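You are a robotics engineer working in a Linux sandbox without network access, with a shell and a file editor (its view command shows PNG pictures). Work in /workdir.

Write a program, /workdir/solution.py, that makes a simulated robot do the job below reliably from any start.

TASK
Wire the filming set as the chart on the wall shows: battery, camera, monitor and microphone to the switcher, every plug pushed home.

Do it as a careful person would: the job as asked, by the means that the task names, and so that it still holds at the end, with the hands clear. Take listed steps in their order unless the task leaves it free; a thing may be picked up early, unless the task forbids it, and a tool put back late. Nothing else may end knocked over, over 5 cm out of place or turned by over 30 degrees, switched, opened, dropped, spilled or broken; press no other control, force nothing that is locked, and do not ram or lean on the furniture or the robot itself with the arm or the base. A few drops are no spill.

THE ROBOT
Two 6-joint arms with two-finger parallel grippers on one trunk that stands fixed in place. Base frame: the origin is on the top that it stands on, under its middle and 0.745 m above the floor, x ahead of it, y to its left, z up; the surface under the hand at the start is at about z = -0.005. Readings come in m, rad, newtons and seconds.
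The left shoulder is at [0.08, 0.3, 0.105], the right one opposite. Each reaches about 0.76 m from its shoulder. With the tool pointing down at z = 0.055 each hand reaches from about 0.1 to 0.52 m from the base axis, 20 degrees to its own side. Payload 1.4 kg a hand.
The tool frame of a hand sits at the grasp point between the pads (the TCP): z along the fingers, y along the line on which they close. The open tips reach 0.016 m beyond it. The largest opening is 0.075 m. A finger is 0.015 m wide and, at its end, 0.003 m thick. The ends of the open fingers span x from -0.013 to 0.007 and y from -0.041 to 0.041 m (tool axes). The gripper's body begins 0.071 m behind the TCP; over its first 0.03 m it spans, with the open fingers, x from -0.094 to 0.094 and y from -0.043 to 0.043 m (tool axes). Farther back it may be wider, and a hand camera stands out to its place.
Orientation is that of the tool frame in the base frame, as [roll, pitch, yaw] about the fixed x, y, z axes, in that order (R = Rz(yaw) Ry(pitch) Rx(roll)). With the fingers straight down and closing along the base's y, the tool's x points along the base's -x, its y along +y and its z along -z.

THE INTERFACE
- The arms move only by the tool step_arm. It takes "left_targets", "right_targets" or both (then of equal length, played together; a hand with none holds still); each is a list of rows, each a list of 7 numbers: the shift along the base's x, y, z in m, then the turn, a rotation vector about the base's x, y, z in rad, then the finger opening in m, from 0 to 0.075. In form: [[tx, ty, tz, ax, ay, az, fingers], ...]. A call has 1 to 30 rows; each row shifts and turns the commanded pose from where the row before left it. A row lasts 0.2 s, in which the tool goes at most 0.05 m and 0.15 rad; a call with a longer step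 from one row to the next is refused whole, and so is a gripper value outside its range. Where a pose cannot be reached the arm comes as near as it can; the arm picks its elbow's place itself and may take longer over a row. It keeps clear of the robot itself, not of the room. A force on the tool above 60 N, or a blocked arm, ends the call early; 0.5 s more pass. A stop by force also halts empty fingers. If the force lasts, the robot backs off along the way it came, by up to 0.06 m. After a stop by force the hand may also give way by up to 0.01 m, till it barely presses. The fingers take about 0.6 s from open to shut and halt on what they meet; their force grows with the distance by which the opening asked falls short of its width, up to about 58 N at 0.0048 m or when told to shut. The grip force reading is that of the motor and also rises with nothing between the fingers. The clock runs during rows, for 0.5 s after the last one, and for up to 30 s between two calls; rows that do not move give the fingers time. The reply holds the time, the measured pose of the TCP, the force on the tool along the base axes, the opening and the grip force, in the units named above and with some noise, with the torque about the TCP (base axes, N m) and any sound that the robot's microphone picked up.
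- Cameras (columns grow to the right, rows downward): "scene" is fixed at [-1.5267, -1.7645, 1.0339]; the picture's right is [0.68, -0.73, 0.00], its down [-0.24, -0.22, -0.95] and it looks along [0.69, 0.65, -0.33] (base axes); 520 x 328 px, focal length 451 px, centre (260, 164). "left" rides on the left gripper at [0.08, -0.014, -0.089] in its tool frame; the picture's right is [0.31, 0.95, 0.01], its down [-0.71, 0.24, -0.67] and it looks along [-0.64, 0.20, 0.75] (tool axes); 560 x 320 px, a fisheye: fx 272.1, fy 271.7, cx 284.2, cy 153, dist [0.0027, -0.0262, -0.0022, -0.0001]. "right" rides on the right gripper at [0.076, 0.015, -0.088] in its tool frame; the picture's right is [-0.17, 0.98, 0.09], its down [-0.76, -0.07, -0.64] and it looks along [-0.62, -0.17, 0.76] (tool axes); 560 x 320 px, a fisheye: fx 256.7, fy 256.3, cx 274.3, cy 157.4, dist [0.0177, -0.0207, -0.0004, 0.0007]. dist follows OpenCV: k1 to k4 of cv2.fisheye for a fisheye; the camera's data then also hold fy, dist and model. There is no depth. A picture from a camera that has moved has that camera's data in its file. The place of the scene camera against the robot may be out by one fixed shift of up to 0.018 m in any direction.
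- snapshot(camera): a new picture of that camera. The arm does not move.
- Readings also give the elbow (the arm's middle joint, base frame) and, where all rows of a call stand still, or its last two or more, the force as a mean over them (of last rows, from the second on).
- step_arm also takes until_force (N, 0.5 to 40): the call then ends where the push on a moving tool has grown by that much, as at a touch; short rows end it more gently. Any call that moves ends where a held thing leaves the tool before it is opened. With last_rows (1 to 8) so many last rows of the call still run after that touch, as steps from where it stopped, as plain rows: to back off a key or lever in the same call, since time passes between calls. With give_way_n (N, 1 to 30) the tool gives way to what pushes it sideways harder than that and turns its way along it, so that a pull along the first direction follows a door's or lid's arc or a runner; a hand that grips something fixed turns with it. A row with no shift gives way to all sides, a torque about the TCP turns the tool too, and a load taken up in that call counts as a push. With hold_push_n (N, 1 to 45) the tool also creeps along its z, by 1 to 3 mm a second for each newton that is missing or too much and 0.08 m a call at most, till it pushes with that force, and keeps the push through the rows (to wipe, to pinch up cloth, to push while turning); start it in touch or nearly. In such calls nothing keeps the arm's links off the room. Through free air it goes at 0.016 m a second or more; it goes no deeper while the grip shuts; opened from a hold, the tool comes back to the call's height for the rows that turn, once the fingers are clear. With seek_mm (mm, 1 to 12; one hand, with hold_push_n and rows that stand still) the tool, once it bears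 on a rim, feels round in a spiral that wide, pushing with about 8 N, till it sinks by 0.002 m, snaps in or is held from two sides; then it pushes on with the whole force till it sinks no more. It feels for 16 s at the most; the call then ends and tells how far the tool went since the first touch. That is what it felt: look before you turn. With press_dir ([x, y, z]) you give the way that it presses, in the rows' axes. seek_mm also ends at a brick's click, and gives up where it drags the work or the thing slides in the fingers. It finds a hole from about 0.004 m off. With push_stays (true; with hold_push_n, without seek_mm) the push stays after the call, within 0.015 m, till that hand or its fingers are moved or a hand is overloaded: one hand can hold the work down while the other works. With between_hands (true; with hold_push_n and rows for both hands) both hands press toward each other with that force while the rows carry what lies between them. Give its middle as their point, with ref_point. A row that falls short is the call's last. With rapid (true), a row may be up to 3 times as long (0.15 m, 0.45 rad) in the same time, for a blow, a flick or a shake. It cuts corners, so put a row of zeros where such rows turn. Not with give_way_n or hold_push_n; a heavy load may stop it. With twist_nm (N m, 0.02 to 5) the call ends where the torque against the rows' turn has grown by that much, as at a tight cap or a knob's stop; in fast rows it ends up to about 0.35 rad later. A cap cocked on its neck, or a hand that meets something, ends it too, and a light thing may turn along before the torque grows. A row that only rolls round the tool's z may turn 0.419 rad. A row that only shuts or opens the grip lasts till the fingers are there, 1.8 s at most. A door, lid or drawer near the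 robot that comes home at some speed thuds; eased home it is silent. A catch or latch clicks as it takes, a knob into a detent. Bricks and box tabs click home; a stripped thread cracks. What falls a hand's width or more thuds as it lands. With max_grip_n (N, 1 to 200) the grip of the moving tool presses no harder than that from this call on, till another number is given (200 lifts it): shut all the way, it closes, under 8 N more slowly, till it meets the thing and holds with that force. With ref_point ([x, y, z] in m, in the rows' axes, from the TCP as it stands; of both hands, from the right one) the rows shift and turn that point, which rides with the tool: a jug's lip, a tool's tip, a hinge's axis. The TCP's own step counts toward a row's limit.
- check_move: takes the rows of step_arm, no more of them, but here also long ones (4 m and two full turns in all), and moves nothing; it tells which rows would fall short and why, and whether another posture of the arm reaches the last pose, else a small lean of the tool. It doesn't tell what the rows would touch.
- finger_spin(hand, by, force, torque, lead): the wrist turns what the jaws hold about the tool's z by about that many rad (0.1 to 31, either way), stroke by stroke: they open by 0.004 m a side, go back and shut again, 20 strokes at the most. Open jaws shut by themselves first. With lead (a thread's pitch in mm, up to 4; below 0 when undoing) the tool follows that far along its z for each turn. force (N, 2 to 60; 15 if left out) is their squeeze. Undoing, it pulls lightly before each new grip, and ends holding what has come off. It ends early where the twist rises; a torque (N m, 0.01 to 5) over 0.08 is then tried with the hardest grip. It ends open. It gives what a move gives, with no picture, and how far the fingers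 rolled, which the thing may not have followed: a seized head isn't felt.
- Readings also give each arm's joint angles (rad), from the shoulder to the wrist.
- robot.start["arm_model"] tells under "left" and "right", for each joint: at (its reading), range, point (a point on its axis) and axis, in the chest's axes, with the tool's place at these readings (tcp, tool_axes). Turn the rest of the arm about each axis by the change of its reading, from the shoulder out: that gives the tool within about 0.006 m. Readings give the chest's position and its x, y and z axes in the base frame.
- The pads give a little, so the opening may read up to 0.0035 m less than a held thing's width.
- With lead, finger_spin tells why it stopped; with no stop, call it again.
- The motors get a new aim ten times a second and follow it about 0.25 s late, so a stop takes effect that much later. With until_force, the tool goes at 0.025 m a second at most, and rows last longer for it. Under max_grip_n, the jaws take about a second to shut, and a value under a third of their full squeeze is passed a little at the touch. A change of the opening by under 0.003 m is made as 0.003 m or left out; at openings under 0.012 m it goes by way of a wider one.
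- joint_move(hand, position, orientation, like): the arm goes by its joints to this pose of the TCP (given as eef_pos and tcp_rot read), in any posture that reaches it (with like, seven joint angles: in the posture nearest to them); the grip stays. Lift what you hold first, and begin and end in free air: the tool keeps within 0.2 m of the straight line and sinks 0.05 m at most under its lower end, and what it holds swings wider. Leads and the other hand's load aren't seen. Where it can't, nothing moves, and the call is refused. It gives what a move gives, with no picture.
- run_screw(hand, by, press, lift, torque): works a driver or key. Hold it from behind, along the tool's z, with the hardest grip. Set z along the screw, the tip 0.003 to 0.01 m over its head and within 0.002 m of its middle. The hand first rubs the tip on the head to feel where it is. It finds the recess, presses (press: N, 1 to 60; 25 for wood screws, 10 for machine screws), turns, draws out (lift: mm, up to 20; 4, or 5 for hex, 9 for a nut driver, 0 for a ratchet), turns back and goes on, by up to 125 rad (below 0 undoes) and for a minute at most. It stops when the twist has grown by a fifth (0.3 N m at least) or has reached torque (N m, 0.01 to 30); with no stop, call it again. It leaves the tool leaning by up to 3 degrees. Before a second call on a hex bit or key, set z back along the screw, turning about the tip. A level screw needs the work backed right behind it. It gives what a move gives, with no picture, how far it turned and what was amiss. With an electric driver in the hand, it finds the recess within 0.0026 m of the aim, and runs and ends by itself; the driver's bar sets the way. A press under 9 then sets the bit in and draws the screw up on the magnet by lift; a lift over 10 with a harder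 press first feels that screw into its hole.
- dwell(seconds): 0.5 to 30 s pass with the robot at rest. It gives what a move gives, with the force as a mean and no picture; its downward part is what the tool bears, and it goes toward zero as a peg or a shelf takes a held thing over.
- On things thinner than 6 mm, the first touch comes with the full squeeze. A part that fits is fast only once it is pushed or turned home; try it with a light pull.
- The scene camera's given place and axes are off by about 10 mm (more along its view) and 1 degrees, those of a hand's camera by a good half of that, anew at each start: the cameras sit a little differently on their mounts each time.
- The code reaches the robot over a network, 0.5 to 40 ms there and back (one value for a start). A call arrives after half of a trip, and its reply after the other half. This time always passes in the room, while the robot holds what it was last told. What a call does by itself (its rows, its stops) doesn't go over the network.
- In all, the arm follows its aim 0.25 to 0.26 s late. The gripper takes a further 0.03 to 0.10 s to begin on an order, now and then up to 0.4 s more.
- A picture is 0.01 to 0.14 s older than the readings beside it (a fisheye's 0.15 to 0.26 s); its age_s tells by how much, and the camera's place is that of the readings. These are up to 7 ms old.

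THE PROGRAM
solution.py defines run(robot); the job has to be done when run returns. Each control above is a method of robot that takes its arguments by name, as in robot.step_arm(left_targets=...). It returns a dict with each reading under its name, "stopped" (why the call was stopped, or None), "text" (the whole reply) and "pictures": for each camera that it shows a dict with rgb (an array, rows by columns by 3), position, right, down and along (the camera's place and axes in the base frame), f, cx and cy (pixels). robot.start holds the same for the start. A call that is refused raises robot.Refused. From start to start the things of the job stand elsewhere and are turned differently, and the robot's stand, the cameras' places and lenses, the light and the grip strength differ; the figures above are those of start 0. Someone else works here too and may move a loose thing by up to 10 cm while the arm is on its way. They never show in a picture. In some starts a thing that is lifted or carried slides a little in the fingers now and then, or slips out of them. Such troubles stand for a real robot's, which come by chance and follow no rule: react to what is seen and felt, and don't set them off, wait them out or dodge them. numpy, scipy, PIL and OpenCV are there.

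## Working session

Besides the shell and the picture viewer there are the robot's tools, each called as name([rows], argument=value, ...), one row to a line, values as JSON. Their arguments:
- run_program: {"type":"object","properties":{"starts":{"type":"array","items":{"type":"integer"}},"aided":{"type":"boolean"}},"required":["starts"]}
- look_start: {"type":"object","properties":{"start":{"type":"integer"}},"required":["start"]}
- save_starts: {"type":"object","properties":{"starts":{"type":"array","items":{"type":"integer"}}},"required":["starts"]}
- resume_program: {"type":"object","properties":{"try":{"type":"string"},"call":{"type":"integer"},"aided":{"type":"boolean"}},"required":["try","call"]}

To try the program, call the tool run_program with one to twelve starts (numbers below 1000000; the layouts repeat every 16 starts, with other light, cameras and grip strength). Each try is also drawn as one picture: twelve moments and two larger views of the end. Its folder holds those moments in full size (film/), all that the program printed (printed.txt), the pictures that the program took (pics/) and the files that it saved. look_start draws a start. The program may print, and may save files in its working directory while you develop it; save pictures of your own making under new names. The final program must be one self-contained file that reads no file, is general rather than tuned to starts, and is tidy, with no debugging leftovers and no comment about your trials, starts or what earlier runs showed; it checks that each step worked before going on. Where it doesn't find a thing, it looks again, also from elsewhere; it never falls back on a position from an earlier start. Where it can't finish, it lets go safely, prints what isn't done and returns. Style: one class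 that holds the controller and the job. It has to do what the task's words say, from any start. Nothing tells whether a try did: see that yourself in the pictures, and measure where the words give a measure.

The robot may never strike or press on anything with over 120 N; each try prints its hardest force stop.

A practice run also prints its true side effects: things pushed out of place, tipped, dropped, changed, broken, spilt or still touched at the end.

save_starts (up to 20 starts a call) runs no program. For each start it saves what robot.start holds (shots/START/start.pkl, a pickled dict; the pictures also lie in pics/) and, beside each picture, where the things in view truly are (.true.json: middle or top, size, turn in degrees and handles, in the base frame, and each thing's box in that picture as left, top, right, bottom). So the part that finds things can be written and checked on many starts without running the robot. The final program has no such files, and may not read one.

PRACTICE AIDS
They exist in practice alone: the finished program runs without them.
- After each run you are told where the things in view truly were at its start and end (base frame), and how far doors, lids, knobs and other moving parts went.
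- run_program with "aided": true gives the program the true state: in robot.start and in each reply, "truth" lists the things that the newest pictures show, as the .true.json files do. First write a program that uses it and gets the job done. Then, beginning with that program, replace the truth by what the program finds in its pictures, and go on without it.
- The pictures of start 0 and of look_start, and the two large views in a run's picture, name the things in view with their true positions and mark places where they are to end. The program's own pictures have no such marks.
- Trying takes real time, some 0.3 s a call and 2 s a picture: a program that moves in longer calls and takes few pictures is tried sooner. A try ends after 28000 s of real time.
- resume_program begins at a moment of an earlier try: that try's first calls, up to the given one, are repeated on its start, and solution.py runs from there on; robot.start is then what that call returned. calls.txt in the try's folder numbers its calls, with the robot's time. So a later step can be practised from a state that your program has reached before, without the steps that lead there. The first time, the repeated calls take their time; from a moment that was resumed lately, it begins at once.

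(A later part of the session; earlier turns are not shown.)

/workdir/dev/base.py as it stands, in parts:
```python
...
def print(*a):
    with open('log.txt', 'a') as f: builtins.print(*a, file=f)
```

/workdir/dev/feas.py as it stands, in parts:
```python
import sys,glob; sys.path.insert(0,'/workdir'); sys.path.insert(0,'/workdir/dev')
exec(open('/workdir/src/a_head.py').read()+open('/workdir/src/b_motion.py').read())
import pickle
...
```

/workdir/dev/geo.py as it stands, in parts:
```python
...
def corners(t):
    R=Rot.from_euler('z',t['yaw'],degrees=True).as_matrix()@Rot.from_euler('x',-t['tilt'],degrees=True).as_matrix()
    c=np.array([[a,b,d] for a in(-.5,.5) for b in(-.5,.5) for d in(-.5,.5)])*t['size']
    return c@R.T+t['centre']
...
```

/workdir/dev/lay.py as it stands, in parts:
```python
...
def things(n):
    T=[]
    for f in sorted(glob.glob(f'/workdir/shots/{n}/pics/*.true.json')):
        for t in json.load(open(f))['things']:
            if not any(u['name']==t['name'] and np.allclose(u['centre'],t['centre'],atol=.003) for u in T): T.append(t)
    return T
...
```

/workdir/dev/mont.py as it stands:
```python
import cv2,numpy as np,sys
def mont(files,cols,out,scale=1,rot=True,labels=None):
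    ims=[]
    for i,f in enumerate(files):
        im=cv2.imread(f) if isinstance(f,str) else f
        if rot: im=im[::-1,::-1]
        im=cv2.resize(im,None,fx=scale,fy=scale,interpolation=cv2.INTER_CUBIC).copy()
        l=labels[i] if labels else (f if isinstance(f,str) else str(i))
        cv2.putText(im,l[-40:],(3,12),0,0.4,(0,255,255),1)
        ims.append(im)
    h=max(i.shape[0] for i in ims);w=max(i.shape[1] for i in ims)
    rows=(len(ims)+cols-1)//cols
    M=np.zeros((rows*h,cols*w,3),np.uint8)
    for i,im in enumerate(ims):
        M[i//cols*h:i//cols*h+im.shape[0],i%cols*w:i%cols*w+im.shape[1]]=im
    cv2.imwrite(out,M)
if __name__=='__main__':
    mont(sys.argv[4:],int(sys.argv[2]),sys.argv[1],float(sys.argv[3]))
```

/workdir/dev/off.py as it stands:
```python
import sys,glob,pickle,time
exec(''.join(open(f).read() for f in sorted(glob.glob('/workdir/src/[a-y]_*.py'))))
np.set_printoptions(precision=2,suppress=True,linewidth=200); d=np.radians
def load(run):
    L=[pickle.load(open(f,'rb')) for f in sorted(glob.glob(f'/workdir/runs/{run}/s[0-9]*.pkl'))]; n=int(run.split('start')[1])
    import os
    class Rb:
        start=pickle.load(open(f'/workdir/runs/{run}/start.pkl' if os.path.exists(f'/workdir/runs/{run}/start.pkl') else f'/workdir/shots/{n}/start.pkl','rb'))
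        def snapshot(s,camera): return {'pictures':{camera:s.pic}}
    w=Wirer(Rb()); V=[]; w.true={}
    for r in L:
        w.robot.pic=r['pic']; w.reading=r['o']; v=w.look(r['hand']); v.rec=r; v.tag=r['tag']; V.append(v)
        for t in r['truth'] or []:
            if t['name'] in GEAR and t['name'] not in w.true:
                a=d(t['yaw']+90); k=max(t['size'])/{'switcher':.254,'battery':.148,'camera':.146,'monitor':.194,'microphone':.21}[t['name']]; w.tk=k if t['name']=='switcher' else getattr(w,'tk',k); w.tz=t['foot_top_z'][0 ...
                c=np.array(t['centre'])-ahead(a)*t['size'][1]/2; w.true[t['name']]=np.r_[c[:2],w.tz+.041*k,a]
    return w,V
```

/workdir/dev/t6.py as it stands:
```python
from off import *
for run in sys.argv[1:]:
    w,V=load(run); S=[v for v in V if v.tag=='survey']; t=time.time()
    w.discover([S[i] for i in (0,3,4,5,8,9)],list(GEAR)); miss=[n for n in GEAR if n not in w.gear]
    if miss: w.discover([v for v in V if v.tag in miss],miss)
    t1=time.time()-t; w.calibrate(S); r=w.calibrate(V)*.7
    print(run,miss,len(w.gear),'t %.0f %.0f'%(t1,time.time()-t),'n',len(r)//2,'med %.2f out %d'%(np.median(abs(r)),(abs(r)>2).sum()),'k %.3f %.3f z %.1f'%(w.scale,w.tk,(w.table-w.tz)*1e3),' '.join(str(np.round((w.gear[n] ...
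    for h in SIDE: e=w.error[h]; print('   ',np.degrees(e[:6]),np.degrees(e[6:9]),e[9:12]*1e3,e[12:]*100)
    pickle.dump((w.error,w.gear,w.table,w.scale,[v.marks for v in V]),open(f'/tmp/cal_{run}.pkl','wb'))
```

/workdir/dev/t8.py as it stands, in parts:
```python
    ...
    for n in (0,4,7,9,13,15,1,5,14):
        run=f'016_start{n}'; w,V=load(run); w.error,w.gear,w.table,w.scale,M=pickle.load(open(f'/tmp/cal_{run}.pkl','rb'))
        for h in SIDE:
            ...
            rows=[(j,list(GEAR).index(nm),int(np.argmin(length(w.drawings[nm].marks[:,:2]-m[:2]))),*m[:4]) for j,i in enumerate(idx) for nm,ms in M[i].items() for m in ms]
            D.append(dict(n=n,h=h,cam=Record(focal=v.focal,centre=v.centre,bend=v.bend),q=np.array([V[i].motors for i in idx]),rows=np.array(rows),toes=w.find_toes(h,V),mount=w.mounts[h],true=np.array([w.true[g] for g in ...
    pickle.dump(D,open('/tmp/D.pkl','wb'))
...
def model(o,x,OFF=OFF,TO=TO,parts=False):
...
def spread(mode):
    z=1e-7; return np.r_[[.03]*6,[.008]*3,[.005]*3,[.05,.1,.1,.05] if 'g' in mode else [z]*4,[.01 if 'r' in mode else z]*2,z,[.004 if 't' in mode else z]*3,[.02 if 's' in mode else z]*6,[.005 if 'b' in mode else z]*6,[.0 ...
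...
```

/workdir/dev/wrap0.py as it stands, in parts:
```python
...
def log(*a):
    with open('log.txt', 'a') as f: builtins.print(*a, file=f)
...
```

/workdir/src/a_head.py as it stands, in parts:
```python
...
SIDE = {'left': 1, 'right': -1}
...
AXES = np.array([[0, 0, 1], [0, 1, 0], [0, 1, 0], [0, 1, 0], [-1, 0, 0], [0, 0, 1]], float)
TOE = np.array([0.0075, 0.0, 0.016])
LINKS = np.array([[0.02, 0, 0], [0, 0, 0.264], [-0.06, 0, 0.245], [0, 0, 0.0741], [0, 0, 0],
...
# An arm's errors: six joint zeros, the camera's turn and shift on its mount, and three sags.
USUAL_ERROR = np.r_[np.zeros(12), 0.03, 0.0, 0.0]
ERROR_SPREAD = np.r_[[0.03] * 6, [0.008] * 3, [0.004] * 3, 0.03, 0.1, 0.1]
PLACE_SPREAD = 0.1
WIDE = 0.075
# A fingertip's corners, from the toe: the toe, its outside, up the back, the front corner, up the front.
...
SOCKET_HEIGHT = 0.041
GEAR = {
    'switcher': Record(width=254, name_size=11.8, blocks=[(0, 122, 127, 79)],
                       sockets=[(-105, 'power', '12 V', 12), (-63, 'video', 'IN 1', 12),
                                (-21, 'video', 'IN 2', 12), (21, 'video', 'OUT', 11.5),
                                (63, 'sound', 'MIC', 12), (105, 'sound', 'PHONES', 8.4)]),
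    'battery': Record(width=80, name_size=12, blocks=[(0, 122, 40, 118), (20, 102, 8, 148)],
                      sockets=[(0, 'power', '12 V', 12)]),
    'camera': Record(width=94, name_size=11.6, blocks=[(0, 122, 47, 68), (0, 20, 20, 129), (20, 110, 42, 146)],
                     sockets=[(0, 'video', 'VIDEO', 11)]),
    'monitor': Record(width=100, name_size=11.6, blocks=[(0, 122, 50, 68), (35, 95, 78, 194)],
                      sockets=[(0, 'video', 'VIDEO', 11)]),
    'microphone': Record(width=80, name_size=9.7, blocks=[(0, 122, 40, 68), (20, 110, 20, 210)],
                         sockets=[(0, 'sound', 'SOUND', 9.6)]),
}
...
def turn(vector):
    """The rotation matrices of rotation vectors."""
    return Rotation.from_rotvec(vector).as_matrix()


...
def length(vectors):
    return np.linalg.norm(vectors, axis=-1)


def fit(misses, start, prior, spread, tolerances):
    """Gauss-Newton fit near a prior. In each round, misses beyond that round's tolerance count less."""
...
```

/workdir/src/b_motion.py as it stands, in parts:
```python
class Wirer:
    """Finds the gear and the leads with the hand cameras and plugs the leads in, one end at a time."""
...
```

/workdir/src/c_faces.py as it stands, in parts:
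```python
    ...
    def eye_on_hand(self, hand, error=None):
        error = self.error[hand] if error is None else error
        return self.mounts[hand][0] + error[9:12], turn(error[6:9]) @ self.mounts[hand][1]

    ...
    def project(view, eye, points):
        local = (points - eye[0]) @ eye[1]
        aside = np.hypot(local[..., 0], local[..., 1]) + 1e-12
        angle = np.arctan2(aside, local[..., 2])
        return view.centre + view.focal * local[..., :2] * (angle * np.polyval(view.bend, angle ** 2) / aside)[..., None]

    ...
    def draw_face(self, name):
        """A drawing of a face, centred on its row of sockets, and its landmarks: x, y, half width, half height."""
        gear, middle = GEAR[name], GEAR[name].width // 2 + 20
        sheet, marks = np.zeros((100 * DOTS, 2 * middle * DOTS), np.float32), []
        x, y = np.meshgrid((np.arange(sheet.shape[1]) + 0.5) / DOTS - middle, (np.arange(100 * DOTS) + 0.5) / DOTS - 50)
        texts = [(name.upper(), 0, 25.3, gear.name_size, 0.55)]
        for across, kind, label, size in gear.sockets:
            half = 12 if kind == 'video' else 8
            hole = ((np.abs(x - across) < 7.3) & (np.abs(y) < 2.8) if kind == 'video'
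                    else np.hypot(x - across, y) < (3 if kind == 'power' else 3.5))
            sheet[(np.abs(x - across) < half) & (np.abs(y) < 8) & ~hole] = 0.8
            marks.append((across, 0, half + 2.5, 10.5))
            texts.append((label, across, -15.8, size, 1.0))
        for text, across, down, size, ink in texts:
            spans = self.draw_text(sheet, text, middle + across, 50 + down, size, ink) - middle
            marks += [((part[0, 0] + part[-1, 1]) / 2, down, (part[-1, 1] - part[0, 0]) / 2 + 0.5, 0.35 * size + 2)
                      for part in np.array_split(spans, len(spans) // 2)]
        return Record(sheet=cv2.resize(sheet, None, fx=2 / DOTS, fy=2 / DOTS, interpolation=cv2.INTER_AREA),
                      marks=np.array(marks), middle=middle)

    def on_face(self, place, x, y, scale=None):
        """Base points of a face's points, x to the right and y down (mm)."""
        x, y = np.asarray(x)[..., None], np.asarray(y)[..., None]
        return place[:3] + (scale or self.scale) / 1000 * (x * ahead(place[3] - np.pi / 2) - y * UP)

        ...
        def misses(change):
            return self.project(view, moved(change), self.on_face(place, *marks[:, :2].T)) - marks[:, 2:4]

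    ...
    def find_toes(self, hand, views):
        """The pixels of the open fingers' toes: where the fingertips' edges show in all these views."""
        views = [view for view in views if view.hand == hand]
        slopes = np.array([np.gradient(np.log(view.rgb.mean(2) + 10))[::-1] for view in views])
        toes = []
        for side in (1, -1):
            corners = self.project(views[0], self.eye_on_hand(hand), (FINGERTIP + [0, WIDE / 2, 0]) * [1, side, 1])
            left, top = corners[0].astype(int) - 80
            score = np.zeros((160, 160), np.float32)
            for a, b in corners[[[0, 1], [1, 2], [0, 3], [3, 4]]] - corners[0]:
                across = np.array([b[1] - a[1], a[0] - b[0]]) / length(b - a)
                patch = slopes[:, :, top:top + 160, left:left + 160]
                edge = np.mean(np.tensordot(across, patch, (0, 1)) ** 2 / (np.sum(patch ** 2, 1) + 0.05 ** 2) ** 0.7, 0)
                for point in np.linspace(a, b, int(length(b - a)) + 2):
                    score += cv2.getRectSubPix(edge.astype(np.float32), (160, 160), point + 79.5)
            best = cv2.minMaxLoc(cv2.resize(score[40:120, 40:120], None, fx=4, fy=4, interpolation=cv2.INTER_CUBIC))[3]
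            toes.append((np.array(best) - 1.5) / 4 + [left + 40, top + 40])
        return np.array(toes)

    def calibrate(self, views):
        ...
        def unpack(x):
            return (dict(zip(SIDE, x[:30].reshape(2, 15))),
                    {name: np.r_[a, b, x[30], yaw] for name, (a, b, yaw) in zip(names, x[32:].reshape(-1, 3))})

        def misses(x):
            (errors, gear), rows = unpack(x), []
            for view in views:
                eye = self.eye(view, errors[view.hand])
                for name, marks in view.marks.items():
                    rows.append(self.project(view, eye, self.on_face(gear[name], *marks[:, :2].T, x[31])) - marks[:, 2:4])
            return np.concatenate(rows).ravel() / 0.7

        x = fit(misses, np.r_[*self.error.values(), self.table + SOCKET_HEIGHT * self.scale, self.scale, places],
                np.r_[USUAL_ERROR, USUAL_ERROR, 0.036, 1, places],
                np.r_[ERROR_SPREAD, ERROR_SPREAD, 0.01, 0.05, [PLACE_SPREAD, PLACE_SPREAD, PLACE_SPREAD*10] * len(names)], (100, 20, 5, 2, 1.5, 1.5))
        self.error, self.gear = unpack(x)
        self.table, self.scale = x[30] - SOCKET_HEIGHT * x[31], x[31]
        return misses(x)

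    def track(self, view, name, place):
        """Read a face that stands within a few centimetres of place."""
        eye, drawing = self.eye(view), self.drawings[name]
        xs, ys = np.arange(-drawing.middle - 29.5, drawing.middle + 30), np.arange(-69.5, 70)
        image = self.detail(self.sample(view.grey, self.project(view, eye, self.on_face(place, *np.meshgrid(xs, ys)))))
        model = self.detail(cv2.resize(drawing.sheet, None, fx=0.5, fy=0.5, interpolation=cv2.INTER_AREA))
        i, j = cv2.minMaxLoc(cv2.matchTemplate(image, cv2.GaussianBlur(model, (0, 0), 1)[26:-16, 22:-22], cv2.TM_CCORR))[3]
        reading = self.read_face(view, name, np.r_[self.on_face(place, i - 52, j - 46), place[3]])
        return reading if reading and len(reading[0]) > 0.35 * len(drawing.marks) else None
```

View /workdir/view/a.png

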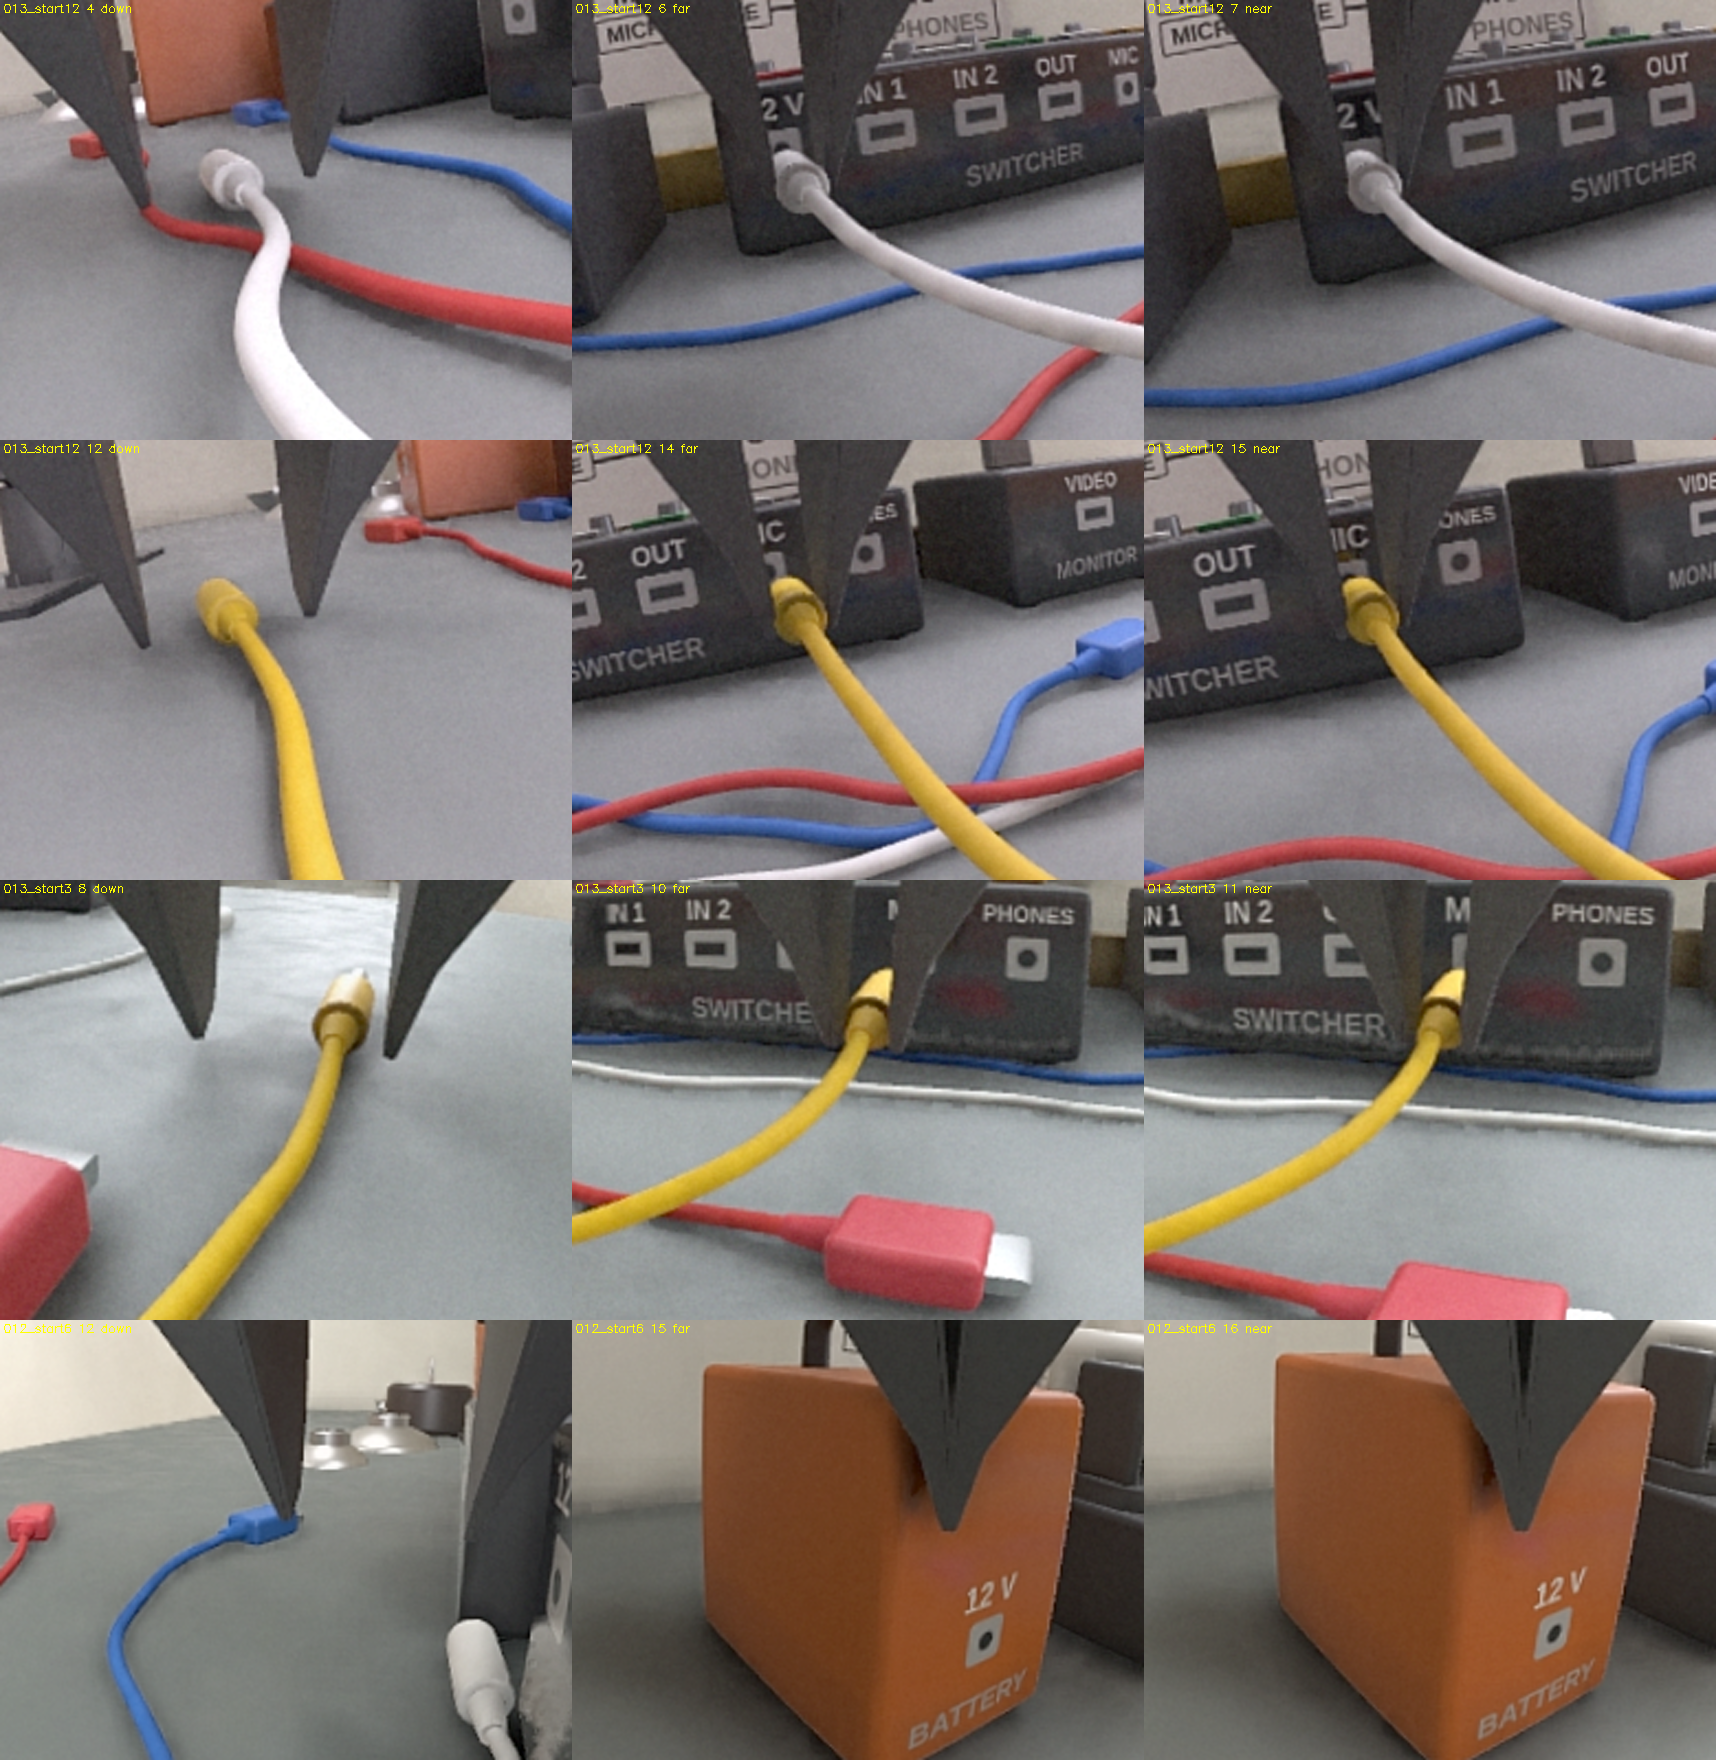

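```bash
cd /workdir/dev; ls /tmp/D.pkl; cat > t9.py <<'E'
from off import *
import t8
from t8 import D
A=[]
for o in D:
    f=lambda s:(Wirer.project(o['cam'],(o['mount'][0]+s[:3],turn(s[3:])@o['mount'][1]),np.array([[0,WIDE/2,0],[0,-WIDE/2,0]]))-o['toes']).ravel()/.5
    s=fit(f,np.zeros(6),0,np.r_[[.005]*3,[.006]*3],(1e3,)*4); A.append(s)
    print(o['n'],o['h'],s[:3]*1e3,s[3:]*57.3,f(s)*.5,'raw',f(s*0)*.5)
A=np.array(A); print(A.mean(0)*1e3,A.std(0)*1e3)
E
OMP_NUM_THREADS=1 python t9.py
```

```text
/tmp/D.pkl
0 left [-6.32  0.53  9.92] [ 0.08  0.   -0.09] [-0.06 -0.11  0.06  0.1 ] raw [-7.83 -3.18  6.05  0.98]
0 right [-3.15 -4.4   0.4 ] [-0.15 -0.02  0.32] [-0.01  0.28 -0.02 -0.28] raw [-9.37  6.44 -6.11  4.66]
4 left [ 15.2  -29.66 -12.58] [-2.66  0.07  4.28] [-0.35  4.92 -0.05 -4.45] raw [-34.2   -1.4  -59.64 -24.28]
4 right [-1.15  6.1  -4.33] [-0.4  -0.03  0.55] [ 0.13  0.49 -0.15 -0.52] raw [15.91  5.94  9.52  2.79]
7 left [ 9.41 -4.46  2.76] [0.03 0.1  0.02] [ 0.03 -0.01 -0.04 -0.04] raw [ -1.86 -18.32  -6.   -20.33]
7 right [-2.91  4.05 12.08] [-0.31  0.05  0.27] [-0.05  0.27  0.08 -0.33] raw [  5.08 -10.02  16.25 -11.72]
9 left [4.19 1.98 1.88] [-0.08  0.05  0.06] [ 0.    0.08  0.01 -0.09] raw [ 5.02 -7.73  4.72 -8.94]
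9 right [2.86 7.66 1.84] [-0.26  0.04  0.22] [ 0.07  0.22 -0.05 -0.27] raw [ 15.7   -9.78  12.3  -10.63]
13 left [-0.36  1.92 -2.51] [ 0.13 -0.02 -0.23] [ 0.05 -0.23 -0.02  0.23] raw [4.36 2.95 2.9  3.94]
13 right [-0.02  1.78  1.72] [-0.24  0.01  0.33] [ 0.06  0.27 -0.08 -0.3 ] raw [ 3.19 -2.39  3.66 -4.46]
15 left [ 6.82  2.66 -0.79] [-0.02  0.06 -0.05] [ 0.06 -0.02 -0.03  0.  ] raw [10.44 -7.8   6.68 -9.7 ]
15 right [1.27 1.37 7.22] [ 0.06  0.05 -0.14] [-0.05 -0.11  0.07  0.09] raw [ -0.96 -11.86   4.88 -11.83]
1 left [ 2.01 -0.87 -4.19] [-0.1  -0.01  0.13] [ 0.02  0.14 -0.02 -0.13] raw [ 1.91  2.35 -3.24  0.84]
1 right [-0.68  2.11  2.45] [-0.1   0.01  0.08] [-0.01  0.09  0.02 -0.11] raw [ 3.31 -1.96  5.28 -2.6 ]
5 left [ 1.77  4.74 -1.25] [-0.28  0.01  0.3 ] [-0.06  0.35  0.08 -0.33] raw [9.54 2.27 9.01 0.08]
5 right [ 3.41 -1.23  1.92] [-0.16  0.04  0.24] [ 0.03  0.22 -0.04 -0.25] raw [-3.33 -7.08 -3.63 -7.8 ]
14 left [-1.74  1.96  2.75] [-0.11  0.    0.14] [-0.05  0.13  0.05 -0.13] raw [1.42 0.55 5.56 0.28]
14 right [0.98 3.06 0.57] [-0.12  0.01  0.12] [ 0.03  0.12 -0.02 -0.14] raw [ 6.09 -2.88  4.76 -3.57]
[ 1.76 -0.04  1.1  -4.54  0.39  6.34] [ 4.84  7.8   5.34 10.46  0.6  16.9 ]
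```

```bash
cd /workdir/dev; cat > t7.py <<'E'
from off import *
from mont import mont
ims=[]
for run,h in (('016_start4','left'),('016_start0','left'),('016_start7','right')):
    w,V=load(run); V=[v for v in V if v.hand==h]; t=w.find_toes(h,V)
    for im in (np.median([v.rgb for v in V],0),V[1].rgb):
        im=np.clip(im,0,255).astype(np.uint8)[...,::-1].copy()
        for p in t: cv2.circle(im,tuple(p.round().astype(int)),1,(0,0,255),-1)
        for s in (1,-1): cv2.circle(im,tuple(w.project(V[0],w.eye_on_hand(h),np.array([0,s*WIDE/2,0])).round().astype(int)),1,(0,255,0),-1)
        ims.append(im)
    print([round(v.opening,4) for v in V])
mont(ims,2,'/workdir/view/a.png',1.3)
E
OMP_NUM_THREADS=1 python t7.py
```

```text
[0.075, 0.075, 0.075, 0.075, 0.075, 0.075, 0.075, 0.075, 0.075, 0.075, 0.075]
[0.075, 0.075, 0.075, 0.075, 0.075, 0.075, 0.075, 0.075, 0.075, 0.075, 0.075]
[0.075, 0.075, 0.075, 0.075, 0.075, 0.075, 0.075, 0.075, 0.075, 0.075, 0.075]
```

View /workdir/view/a.png

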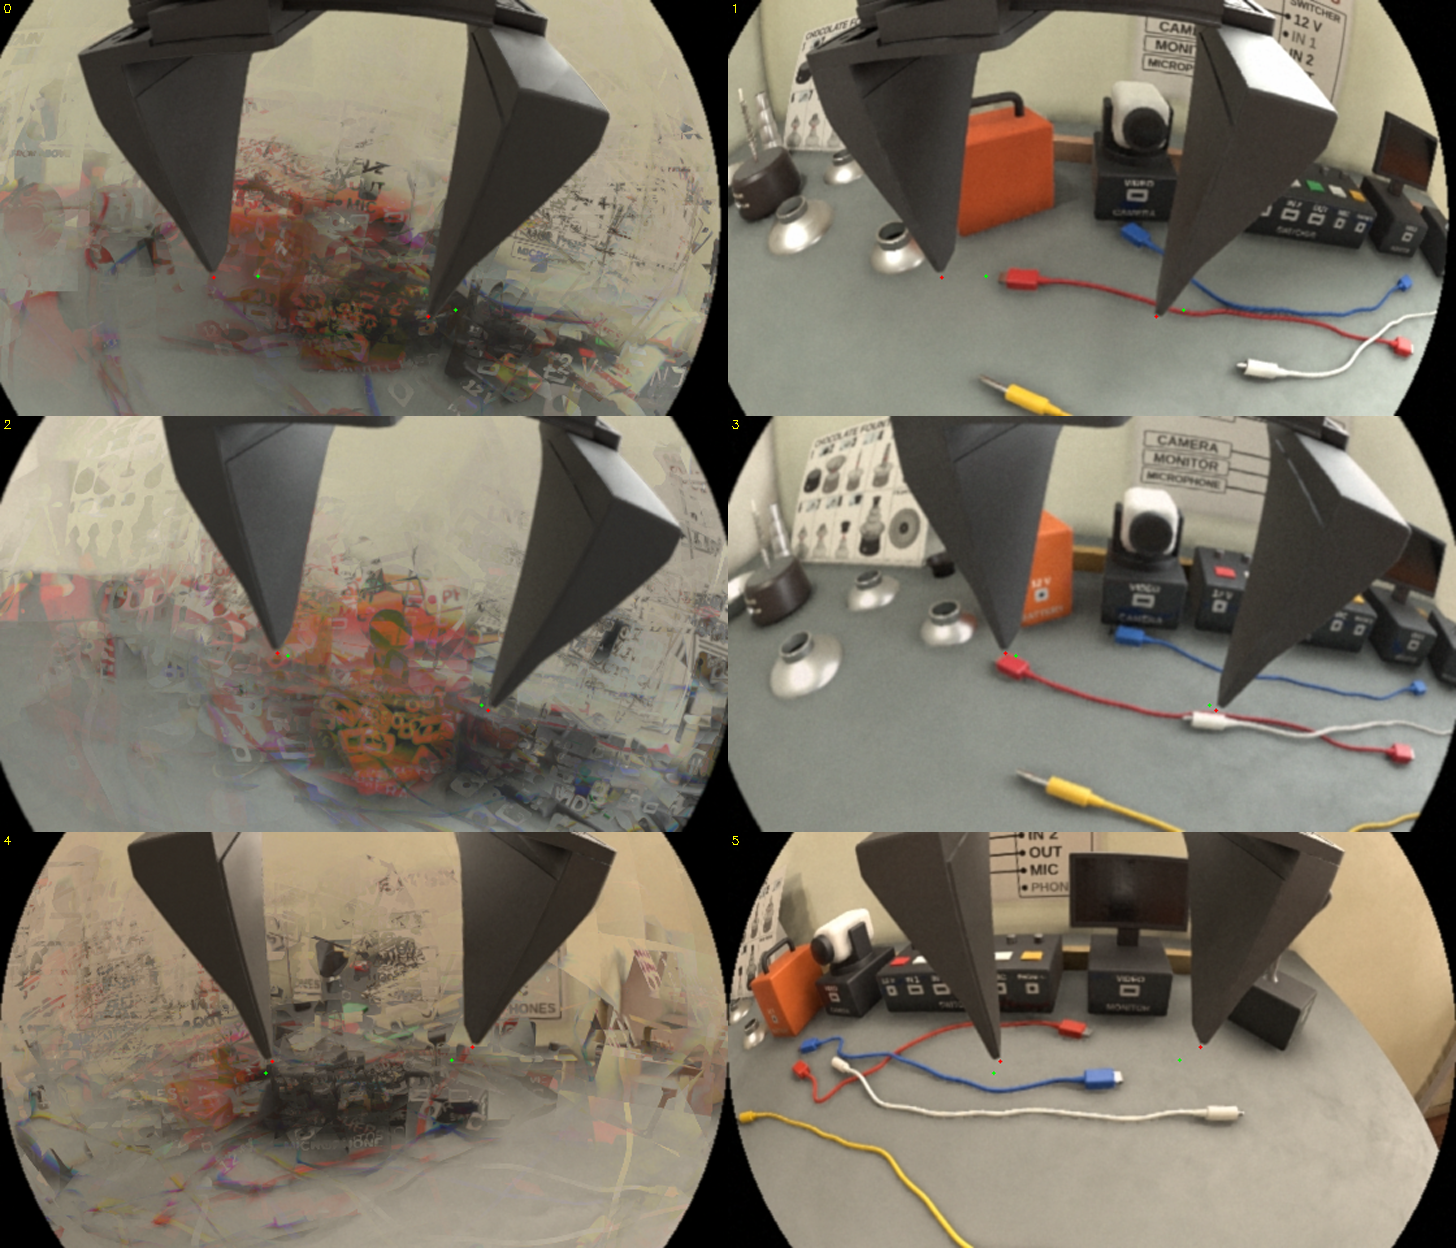

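```bash
cd /workdir/dev; python - <<'E'
import re
s=open('../src/c_faces.py').read()
old=s[s.index("            left, top = corners[0].astype(int) - 80"):s.index("        return np.array(toes)")]
new='''            left, top = corners[0].astype(int) - 60
            score = np.zeros((120, 120), np.float32)
            for a, b in corners[[[0, 1], [1, 2], [0, 3], [3, 4]]] - corners[0]:
                across = np.array([b[1] - a[1], a[0] - b[0]]) / length(b - a)
                edge = np.mean(np.tensordot(across, slopes, (0, 1)) ** 2 / (np.sum(slopes ** 2, 1) + 0.05 ** 2) ** 0.7, 0)
                for point in np.linspace(a, b, int(length(b - a)) + 2):
                    score += cv2.getRectSubPix(edge.astype(np.float32), (120, 120), point + [left + 59.5, top + 59.5])
            best = cv2.minMaxLoc(cv2.resize(score, None, fx=4, fy=4, interpolation=cv2.INTER_CUBIC))[3]
            toes.append((np.array(best) - 1.5) / 4 + [left, top])
'''
open('../src/c_faces.py','w').write(s.replace(old,new))
s=open('t8.py').read()
s=s.replace("w.error,w.gear,w.table,w.scale,M=pickle.load","E,w.gear,w.table,w.scale,M=pickle.load").replace("e=w.error[h]","e=E[h]")
open('t8.py','w').write(s)
E
rm /tmp/D.pkl; OMP_NUM_THREADS=1 python t8.py grt
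```

```text
'grt' med 0.229 p90 0.68 toe [-1.69 -0.21 -3.  ] toe res 0.9219179426583369
   dq [ 0.02 -0.01 -0.1   0.15  0.26 -0.15] [0.57 0.52 0.67 2.18 1.43 1.8 ]
   mrot [ 0.06 -0.05 -0.16] [0.32 0.3  0.33]
   mt [-1.55  1.09 -0.01] [4.35 4.   4.26]
   sag [ 3.45 -5.44 12.79  4.57] [1.2  4.66 7.03 2.85]
   brot [ 0.17 -0.71] [0.23 0.32]
   bt [ 2.46  1.76 -0.3 ] [9.38 2.28 2.16]
switcher
[[-105.    -63.    -21.     21.     63.    105.    -21.96   -7.21    6.55   23.27 -105.    -63.    -21.     21.     63.     93.1   105.23  117.13]
 [   0.      0.      0.      0.      0.      0.     25.3    25.3    25.3    25.3   -15.8   -15.8   -15.8   -15.8   -15.8   -15.8   -15.8   -15.8 ]
 [  -1.03   -1.67   -2.4    -3.13   -3.9    -4.58   -2.59   -2.7    -3.05   -3.07   -1.57   -2.51   -2.72   -3.29   -3.78   -3.77   -4.83   -5.65]
 [  -0.01    0.06    0.15    0.25    0.32    0.49   -0.64   -0.7    -0.6    -0.53    0.05    0.11    0.06    0.16    0.12    0.46    0.57    0.63]
 [  -1.61   -1.49   -1.33   -1.19   -1.05   -0.71   -1.47   -1.42   -1.34   -1.28   -1.42   -1.3    -1.11   -0.98   -0.82   -0.74   -0.28   -0.32]]
battery
[[  0.   -16.     4.    20.     0.  ]
 [  0.    25.3   25.3   25.3  -15.8 ]
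 [ -1.73  -1.54  -2.14  -2.39  -2.24]
 [ -0.71  -1.35  -1.32  -1.13  -0.58]
 [  0.14   0.1    0.06   0.17   0.36]]
camera
[[  0.   -17.08   0.    17.08  -7.95   9.17]
 [  0.    25.3   25.3   25.3  -15.8  -15.8 ]
 [ -2.34  -2.59  -2.51  -2.49  -2.23  -2.76]
 [ -0.09  -0.86  -0.96  -0.68  -0.17  -0.11]
 [ -1.11  -1.2   -1.2   -1.23  -0.93  -0.91]]
monitor
[[  0.   -13.86   4.83  18.69  -7.95   9.17]
 [  0.    25.3   25.3   25.3  -15.8  -15.8 ]
 [ -2.9   -3.03  -3.08  -3.23  -2.65  -3.14]
 [  0.75  -0.07   0.05   0.12   0.75   0.81]
 [ -0.67  -0.67  -0.67  -0.7   -0.43  -0.42]]
microphone
[[  0.   -28.02 -15.63  -1.62  12.66  26.67  -6.93  10.4 ]
 [  0.    25.3   25.3   25.3   25.3   25.3  -15.8  -15.8 ]
 [ -2.65  -2.32  -2.51  -2.69  -3.13  -3.25  -2.38  -3.31]
 [  0.68  -0.24  -0.03  -0.02  -0.04  -0.05   0.74   0.75]
 [ -1.64  -1.36  -1.54  -1.55  -1.49  -1.46  -1.45  -1.5 ]]
```

```bash
cd /workdir/dev; python - <<'E'
from lay import *
np.set_printoptions(precision=1,suppress=True,linewidth=200)
import os
print(sorted(map(int,os.listdir('../shots'))))
for n in range(0,16,2):
    T=things(n); out={}
    for t in T:
        if t['name'] in('switcher','battery','camera','monitor','microphone') or 'plug' in t['name']: out[t['name'][:3]]=np.array(t['size'])*1e3
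    print(n,' '.join(f'{k}{v}' for k,v in sorted(out.items())))
print([t for t in things(0) if t['name'] in('red plug','red lead','microphone')])
E
python - <<'E'
s=open('/workdir/src/a_head.py').read()
s=s.replace("TOE = np.array([0.0075, 0.0, 0.016])","TOE = np.array([0.0065, 0.0, 0.014])")
s=s.replace("""USUAL_ERROR = np.r_[np.zeros(12), 0.03, 0.0, 0.0]
ERROR_SPREAD = np.r_[[0.03] * 6, [0.008] * 3, [0.004] * 3, 0.03, 0.1, 0.1]
PLACE_SPREAD = 0.1
""","""USUAL_ERROR = np.r_[0, -0.008, np.zeros(10), 0.035, -0.03, 0.1]
ERROR_SPREAD = np.r_[0.012, 0.012, 0.014, 0.04, 0.03, 0.035, [0.007] * 3, [0.005] * 3, 0.02, 0.06, 0.08]
""")
s=s.replace("""name_size=11.8, blocks=[(0, 122, 127, 79)],
                       sockets=[(-105, 'power', '12 V', 12), (-63, 'video', 'IN 1', 12),
                                (-21, 'video', 'IN 2', 12), (21, 'video', 'OUT', 11.5),
                                (63, 'sound', 'MIC', 12), (105, 'sound', 'PHONES', 8.4)]),""","""name_size=11.7, blocks=[(0, 122, 127, 79)],
                       sockets=[(-103.5, 'power', '12 V', 11.7), (-62.1, 'video', 'IN 1', 11.7),
                                (-20.7, 'video', 'IN 2', 11.7), (20.7, 'video', 'OUT', 11.7),
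                                (62.1, 'sound', 'MIC', 11.7), (103.5, 'sound', 'PHONES', 7.9)]),""")
s=s.replace("name_size=12,","name_size=11.7,").replace("name_size=11.6,","name_size=11.7,").replace("'12 V', 12)","'12 V', 11.7)").replace("'VIDEO', 11)","'VIDEO', 10.7)").replace("name_size=9.7","name_size=9.5").replace("'SOUND', 9.6","'SOUND', 9.1")
open('/workdir/src/a_head.py','w').write(s)
s=open('/workdir/src/c_faces.py').read()
s=s.replace("0, 25.3, gear","0, 24.5, gear")
old=s[s.index("        def misses(x):\n            (errors, gear), rows"):s.index("    def track(")]
new='''        def misses(x):
            (errors, gear), rows = unpack(x), []
            for view in views:
                eye = self.eye(view, errors[view.hand])
                for name, marks in view.marks.items():
                    rows.append(self.project(view, eye, self.on_face(gear[name], *marks[:, :2].T, x[31])) - marks[:, 2:4])
            for view, toes in self.toes:
                tips = np.array([[0, WIDE / 2, 0], [0, -WIDE / 2, 0]])
                rows.append(self.project(view, self.eye_on_hand(view.hand, errors[view.hand]), tips) - toes)
            return np.concatenate(rows).ravel() / 0.7

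        x = fit(misses, np.r_[*self.error.values(), self.table + SOCKET_HEIGHT * self.scale, self.scale, places],
                np.r_[USUAL_ERROR, USUAL_ERROR, 0.036, 1, places],
                np.r_[ERROR_SPREAD, ERROR_SPREAD, 0.01, 0.05, [0.1, 0.1, 1] * len(names)], (100, 20, 5, 2, 1.5, 1.5))
        self.error, self.gear = unpack(x)
        self.table, self.scale = x[30] - SOCKET_HEIGHT * x[31], x[31]
        return misses(x)

'''
open('/workdir/src/c_faces.py','w').write(s.replace(old,new))
s=open('/workdir/dev/t6.py').read()
s=s.replace("t1=time.time()-t; w.cal","w.toes=[(next(v for v in V if v.hand==h),w.find_toes(h,S)) for h in SIDE]; t1=time.time()-t; w.cal").replace("    for h in SIDE: e=w.error[h]; print('   ',np.degrees(e[:6]),np.degrees(e[6:9]),e[9:12]*1e3,e[12:]*100)","    print('   toes',r[-8:]); EE.extend(w.error.values())").replace("for run in sys.argv","EE=[]\nfor run in sys.argv")+"\nprint(np.mean(EE,0)*100,np.std(EE,0)*100)\n"
open('/workdir/dev/t6.py','w').write(s)
E
cd /workdir/dev; (OMP_NUM_THREADS=1 python t6.py 016_start{0,1,4,5,7} > /tmp/a.txt 2>&1 & OMP_NUM_THREADS=1 python t6.py 016_start{9,13,14,15} > /tmp/b.txt 2>&1; wait); cat /tmp/a.txt /tmp/b.txt
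```

```text
[0, 1, 2, 3, 4, 5, 6, 7, 8, 9, 10, 11, 12, 13, 14, 15]
0 bat[ 83. 126. 154.] blu[20. 13. 52.] cam[ 97. 126. 152.] mic[ 83. 126. 217.] mon[160. 126. 201.] red[20. 13. 52.] whi[14. 14. 52.] yel[14. 14. 72.]
2 bat[ 79. 120. 146.] blu[19. 12. 49.] cam[ 92. 120. 144.] mic[ 79. 120. 207.] mon[153. 120. 191.] red[19. 12. 49.] whi[13. 13. 49.] yel[13. 13. 68.]
4 bat[ 79. 121. 147.] blu[20. 12. 49.] cam[ 93. 121. 146.] mic[ 79. 121. 209.] mon[154. 121. 193.] red[20. 12. 49.] whi[13. 13. 50.] yel[13. 13. 69.]
6 bat[ 83. 127. 154.] blu[21. 13. 52.] cam[ 98. 127. 152.] mic[ 83. 127. 218.] mon[161. 127. 202.] red[21. 13. 52.] whi[14. 14. 52.] yel[14. 14. 72.]
8 bat[ 82. 126. 153.] blu[20. 13. 51.] cam[ 97. 126. 151.] mic[ 82. 126. 216.] mon[160. 126. 200.] red[20. 13. 51.] whi[14. 14. 52.] yel[14. 14. 72.]
10 bat[ 80. 122. 149.] blu[20. 12. 50.] cam[ 94. 122. 147.] mic[ 80. 122. 210.] mon[155. 122. 194.] red[20. 12. 50.] whi[13. 13. 50.] yel[13. 13. 70.]
12 bat[ 79. 120. 146.] blu[19. 12. 49.] cam[ 92. 120. 144.] mic[ 79. 120. 207.] mon[153. 120. 191.] red[19. 12. 49.] whi[13. 13. 49.] yel[13. 13. 68.]
14 bat[ 82. 125. 152.] blu[20. 13. 51.] cam[ 96. 125. 151.] mic[ 82. 125. 216.] mon[159. 125. 200.] red[20. 13. 51.] whi[14. 14. 52.] yel[14. 14. 71.]
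[{'name': 'red lead', 'centre': [0.306, 0.125, -0.002], 'corners': [[0.237, -0.06, 0.001], [0.237, -0.06, 0.001], [0.366, 0.313, 0.001], [0.366, 0.313, 0.001]], 'top_z': 0.001, 'box': [-2, -141, 305, 70]}, {'name': 'red plug', 'centre': [0.378, 0.334, 0.001], 'size': [0.02, 0.013, 0.052], 'yaw': -31.0, 'tilt': 90, 'foot_top_z': [-0.005, 0.008], 'box': [300, -2, 352, 51]}, {'name': 'red plug', 'centre': [0.228, -0.082, 0.001], 'size': [0.02, 0.013, 0.052], 'yaw': 159.0, 'tilt': 90, 'foot_top_z': [-0.005, 0.008]}, {'name': 'microphone', 'centre': [0.372, -0.368, 0.104], 'size': [0.083, 0.126, 0.217], 'yaw': -115.0, 'tilt': 0, 'foot_top_z': [-0.005, 0.212]}]
016_start0 [] 5 t 8 12 n 455 med 0.33 out 19 k 1.032 1.031 z -5.9 [ -4.9 -15.7  -2.1] [  7.2 -21.   -3.7] [  3.  -17.5  -3.7] [-14.  -13.   -2.6] [-16.9 -10.6  -2.3]
   toes [-2.17 -7.31  0.15 -5.59  1.23  5.82 -0.45  2.28]
016_start1 [] 5 t 8 13 n 471 med 0.25 out 0 k 1.006 1.008 z -1.8 [-9.2  3.7  0.2] [-10.9   2.7   0.2] [-11.    3.8  -0.2] [-6.7  5.   0.1] [-4.8  6.   0.6]
   toes [ 0.49 -0.54 -0.09 -0.52 -0.26 -0.07 -0.65 -0.25]
016_start4 ['battery'] 5 t 9 14 n 407 med 0.26 out 1 k 0.991 0.992 z -2.3 [-6.1 -1.6  0.4] [-3.2 -3.8  1.2] [-5.9 -3.6 -0.3] [-6.1 -1.5  0.1] [-4.5 -0.   0.1]
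   toes [-1.53 -0.48 -0.08 -4.13 -0.2  -0.27 -0.82  0.57]
016_start5 ['battery'] 4 t 9 12 n 401 med 0.32 out 0 k 1.006 1.008 z -4.6 [-8.4  1.6  0.6] [-8.1  0.9  0.1] [-8.1  3.7 -1.1] [-6.9  3.8  0. ]
   toes [-1.31 -0.43 -1.38  0.24  0.03 -0.67 -0.71 -1.94]
016_start7 ['microphone'] 5 t 9 12 n 402 med 0.26 out 1 k 0.981 0.988 z -7.0 [-5.1 19.1  3.3] [-20.   12.2   2.6] [-15.5  16.1   2.5] [ 5.2 22.7  2.5] [-9.1  1.4 -0.6]
   toes [ 1.98  0.99  0.46 -0.08  0.75 -1.96 -0.74 -1.86]
[ 0.24 -0.72  0.34  0.81  0.56  0.43 -0.24 -0.15 -0.18 -0.22 -0.07  0.13  4.29 -5.11 15.85] [ 3.02  0.76  0.9   3.89  2.51  2.94  0.35  0.67  0.64  0.55  0.47  0.44  1.35  4.06 10.57]
016_start9 [] 5 t 8 12 n 465 med 0.40 out 10 k 1.048 1.059 z 3.2 [-4.8  5.   0.2] [-8.8  0.7 -0.9] [-6.6  3.  -0.1] [-3.2  6.6  0. ] [-1.7  6.8 -0. ]
   toes [  0.21  -9.98   0.03 -10.21  -0.42  -3.8   -1.78  -1.81]
016_start13 [] 5 t 8 13 n 498 med 0.36 out 5 k 1.052 1.055 z -5.0 [-12.7  -6.7  -1. ] [ -5.3 -10.   -0.9] [-10.   -8.5  -1.8] [-15.9  -4.6  -1.4] [-19.5  -3.6   0.4]
   toes [-1.06 -4.13 -0.12 -3.66  0.99 -0.38 -0.93 -0.28]
016_start14 ['microphone'] 5 t 10 15 n 446 med 0.30 out 5 k 1.024 1.024 z -4.0 [10.  -3.  -0.7] [14.7 -3.2 -0.3] [12.  -4.4 -0.3] [ 8.7 -3.1 -0.7] [ 8.9 -1.8 -0.7]
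   toes [ 0.11  0.6  -0.36  0.88 -2.18 -4.78  0.12 -3.73]
016_start15 [] 5 t 8 13 n 517 med 0.28 out 1 k 1.021 1.020 z -4.0 [-4.8 -1.3  0.6] [-3.6  0.2 -1.7] [-4.9 -0.9 -0.3] [-5.1 -0.8  0.5] [-4.5  0.7  0.1]
   toes [-1.38 -1.01  0.13 -0.49  0.55 -0.53 -0.29  0.33]
[-0.56 -0.63 -0.21 -0.18  0.31 -1.26  0.43 -0.2  -0.3  -0.02  0.32 -0.07  3.98 -4.16 11.81] [1.35 0.88 0.86 3.28 2.49 2.81 0.48 0.51 0.36 0.26 0.2  0.36 1.97 5.08 9.71]
```

```bash
cd /workdir/dev; rm /tmp/D.pkl; cat > t10.py <<'E'
from t8 import *
def run(mode,tsp=.015):
    sp=spread(mode); sp[19:22]*=tsp/.004; X=[];R=[];T=[];C=0
    for o in D:
        f=lambda x: model(o,x); x=fit(f,np.zeros(54),0,sp,(200,20,3,2,2)); X.append(x); r=f(x); R.append(r[:-4]*.7); T.append(r[-4:]); C+=np.sum(2*np.log(1+(r/2)**2))
    R=np.concatenate(R); X=np.array(X); print(mode,'med %.3f p90 %.2f toe %.2f cost %.0f'%(np.median(abs(R)),np.percentile(abs(R),90),np.std(T),C)); return X
for m in ('g','gt','t','gtb','gts'): run(m)
X=run('grt'); X=run('gt')
for o,x in zip(D,X): print(o['n'],o['h'][0],x[:6]*57.3,x[12:16]*100,x[19:22]*1e3,round(o['tz']*1e3))
A=np.c_[X[:,:6],np.ones(len(X))]; c=np.linalg.lstsq(A,X[:,19:22],rcond=None)[0]; print(c.T*1e3,(X[:,19:22]-A@c).std(0)*1e3)
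E
OMP_NUM_THREADS=1 python t10.py
```

```text
g med 0.397 p90 1.22 toe 4.46 cost 3374
gt med 0.291 p90 0.83 toe 1.14 cost 1735
t med 0.368 p90 1.04 toe 1.76 cost 2611
gtb med 0.255 p90 0.71 toe 0.96 cost 1351
gts med 0.246 p90 0.70 toe 1.07 cost 1361
grt med 0.247 p90 0.72 toe 1.14 cost 1379
gt med 0.291 p90 0.83 toe 1.14 cost 1735
0 l [-1.07  1.04 -0.08 -4.18  0.79  3.19] [ 2.2  -9.84  6.66  6.16] [-9.17  2.35 13.03] -5
0 r [ 0.41 -0.55 -0.73  3.53 -0.81 -0.96] [ 4.82 -8.48 14.35  6.65] [16.62  1.55 -1.85] -5
4 l [-0.13  0.15  0.64 -0.17 -0.01 -3.46] [ 2.99 -1.21 14.07  1.56] [4.05 1.25 6.86] -5
4 r [ 0.93 -0.91 -0.32  1.2  -2.31  0.79] [ 4.53 -5.51 24.05  4.37] [5.35 1.37 0.55] -5
7 l [ 0.02 -0.32  0.83  3.6  -0.24 -0.71] [ 2.67 -2.56 15.82  2.69] [20.6   1.17  3.71] -2
7 r [-0.56  0.14 -0.87 -3.25  3.09 -0.21] [  4.05 -12.64  13.3    9.79] [-9.53 -3.86  9.5 ] -2
9 l [ 0.06  0.31 -0.24  0.19 -1.23 -1.88] [ 2.79 -6.35 29.22  6.97] [4.7  3.54 7.23] -8
9 r [0.1  0.06 0.4  0.41 2.02 1.73] [ 1.29  3.22 16.97 -3.07] [ 2.89 -5.96 -2.28] -8
13 l [-0.34  0.43 -0.05  0.14 -0.05 -2.58] [ 3.32 -4.23 18.28  4.8 ] [5.78 1.95 8.38] -8
13 r [ 0.72  0.28  1.67  2.39 -1.19  1.72] [ 1.41  5.85 18.15 -2.26] [17.61 -0.32  4.92] -8
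15 l [-0.96 -0.03  0.86 -0.34  1.96  0.45] [ 2.12  0.41 -8.46 -0.64] [ 4.68 -0.57  3.5 ] -7
15 r [ 0.41 -0.43 -0.6   0.69 -0.75 -2.32] [ 4.42 -6.22 14.89  6.21] [4.48 1.15 3.61] -7
1 l [ 0.06 -0.21 -0.95  2.76  0.1   1.14] [ 4.53 -5.06 24.36  6.92] [11.42 -1.56  1.47] -3
1 r [ 0.15 -0.59 -0.57  0.77  0.58 -0.1 ] [ 4.77 -5.54 13.53  7.09] [ 6.   -1.81  1.99] -3
5 l [-0.03  0.13 -0.4   0.98 -0.18  1.07] [  2.44 -11.37   9.27   5.66] [ 7.43 -0.32  3.11] -10
5 r [-0.59 -0.92  0.38  0.27  2.22  1.85] [ 4.89 -8.95 14.5   6.28] [ 5.7  -2.11  4.58] -10
14 l [-0.68 -0.59 -0.83 -3.15  1.83 -1.47] [ 4.47 -4.98  5.98  5.02] [-13.22  -0.04   1.81] -2
14 r [ 0.29  0.2  -1.04 -2.8  -1.15 -1.57] [  3.7  -10.63   4.68   8.31] [-10.08   2.29   7.71] -2
[[-132.86   90.1   116.16  239.54  -29.5     5.77    3.84]
 [-249.06  -35.03    7.65   -7.37 -136.64  -15.89    0.25]
 [-166.55  164.74   38.69  -44.84  -63.39  -11.03    4.87]] [1.15 0.47 2.08]
```

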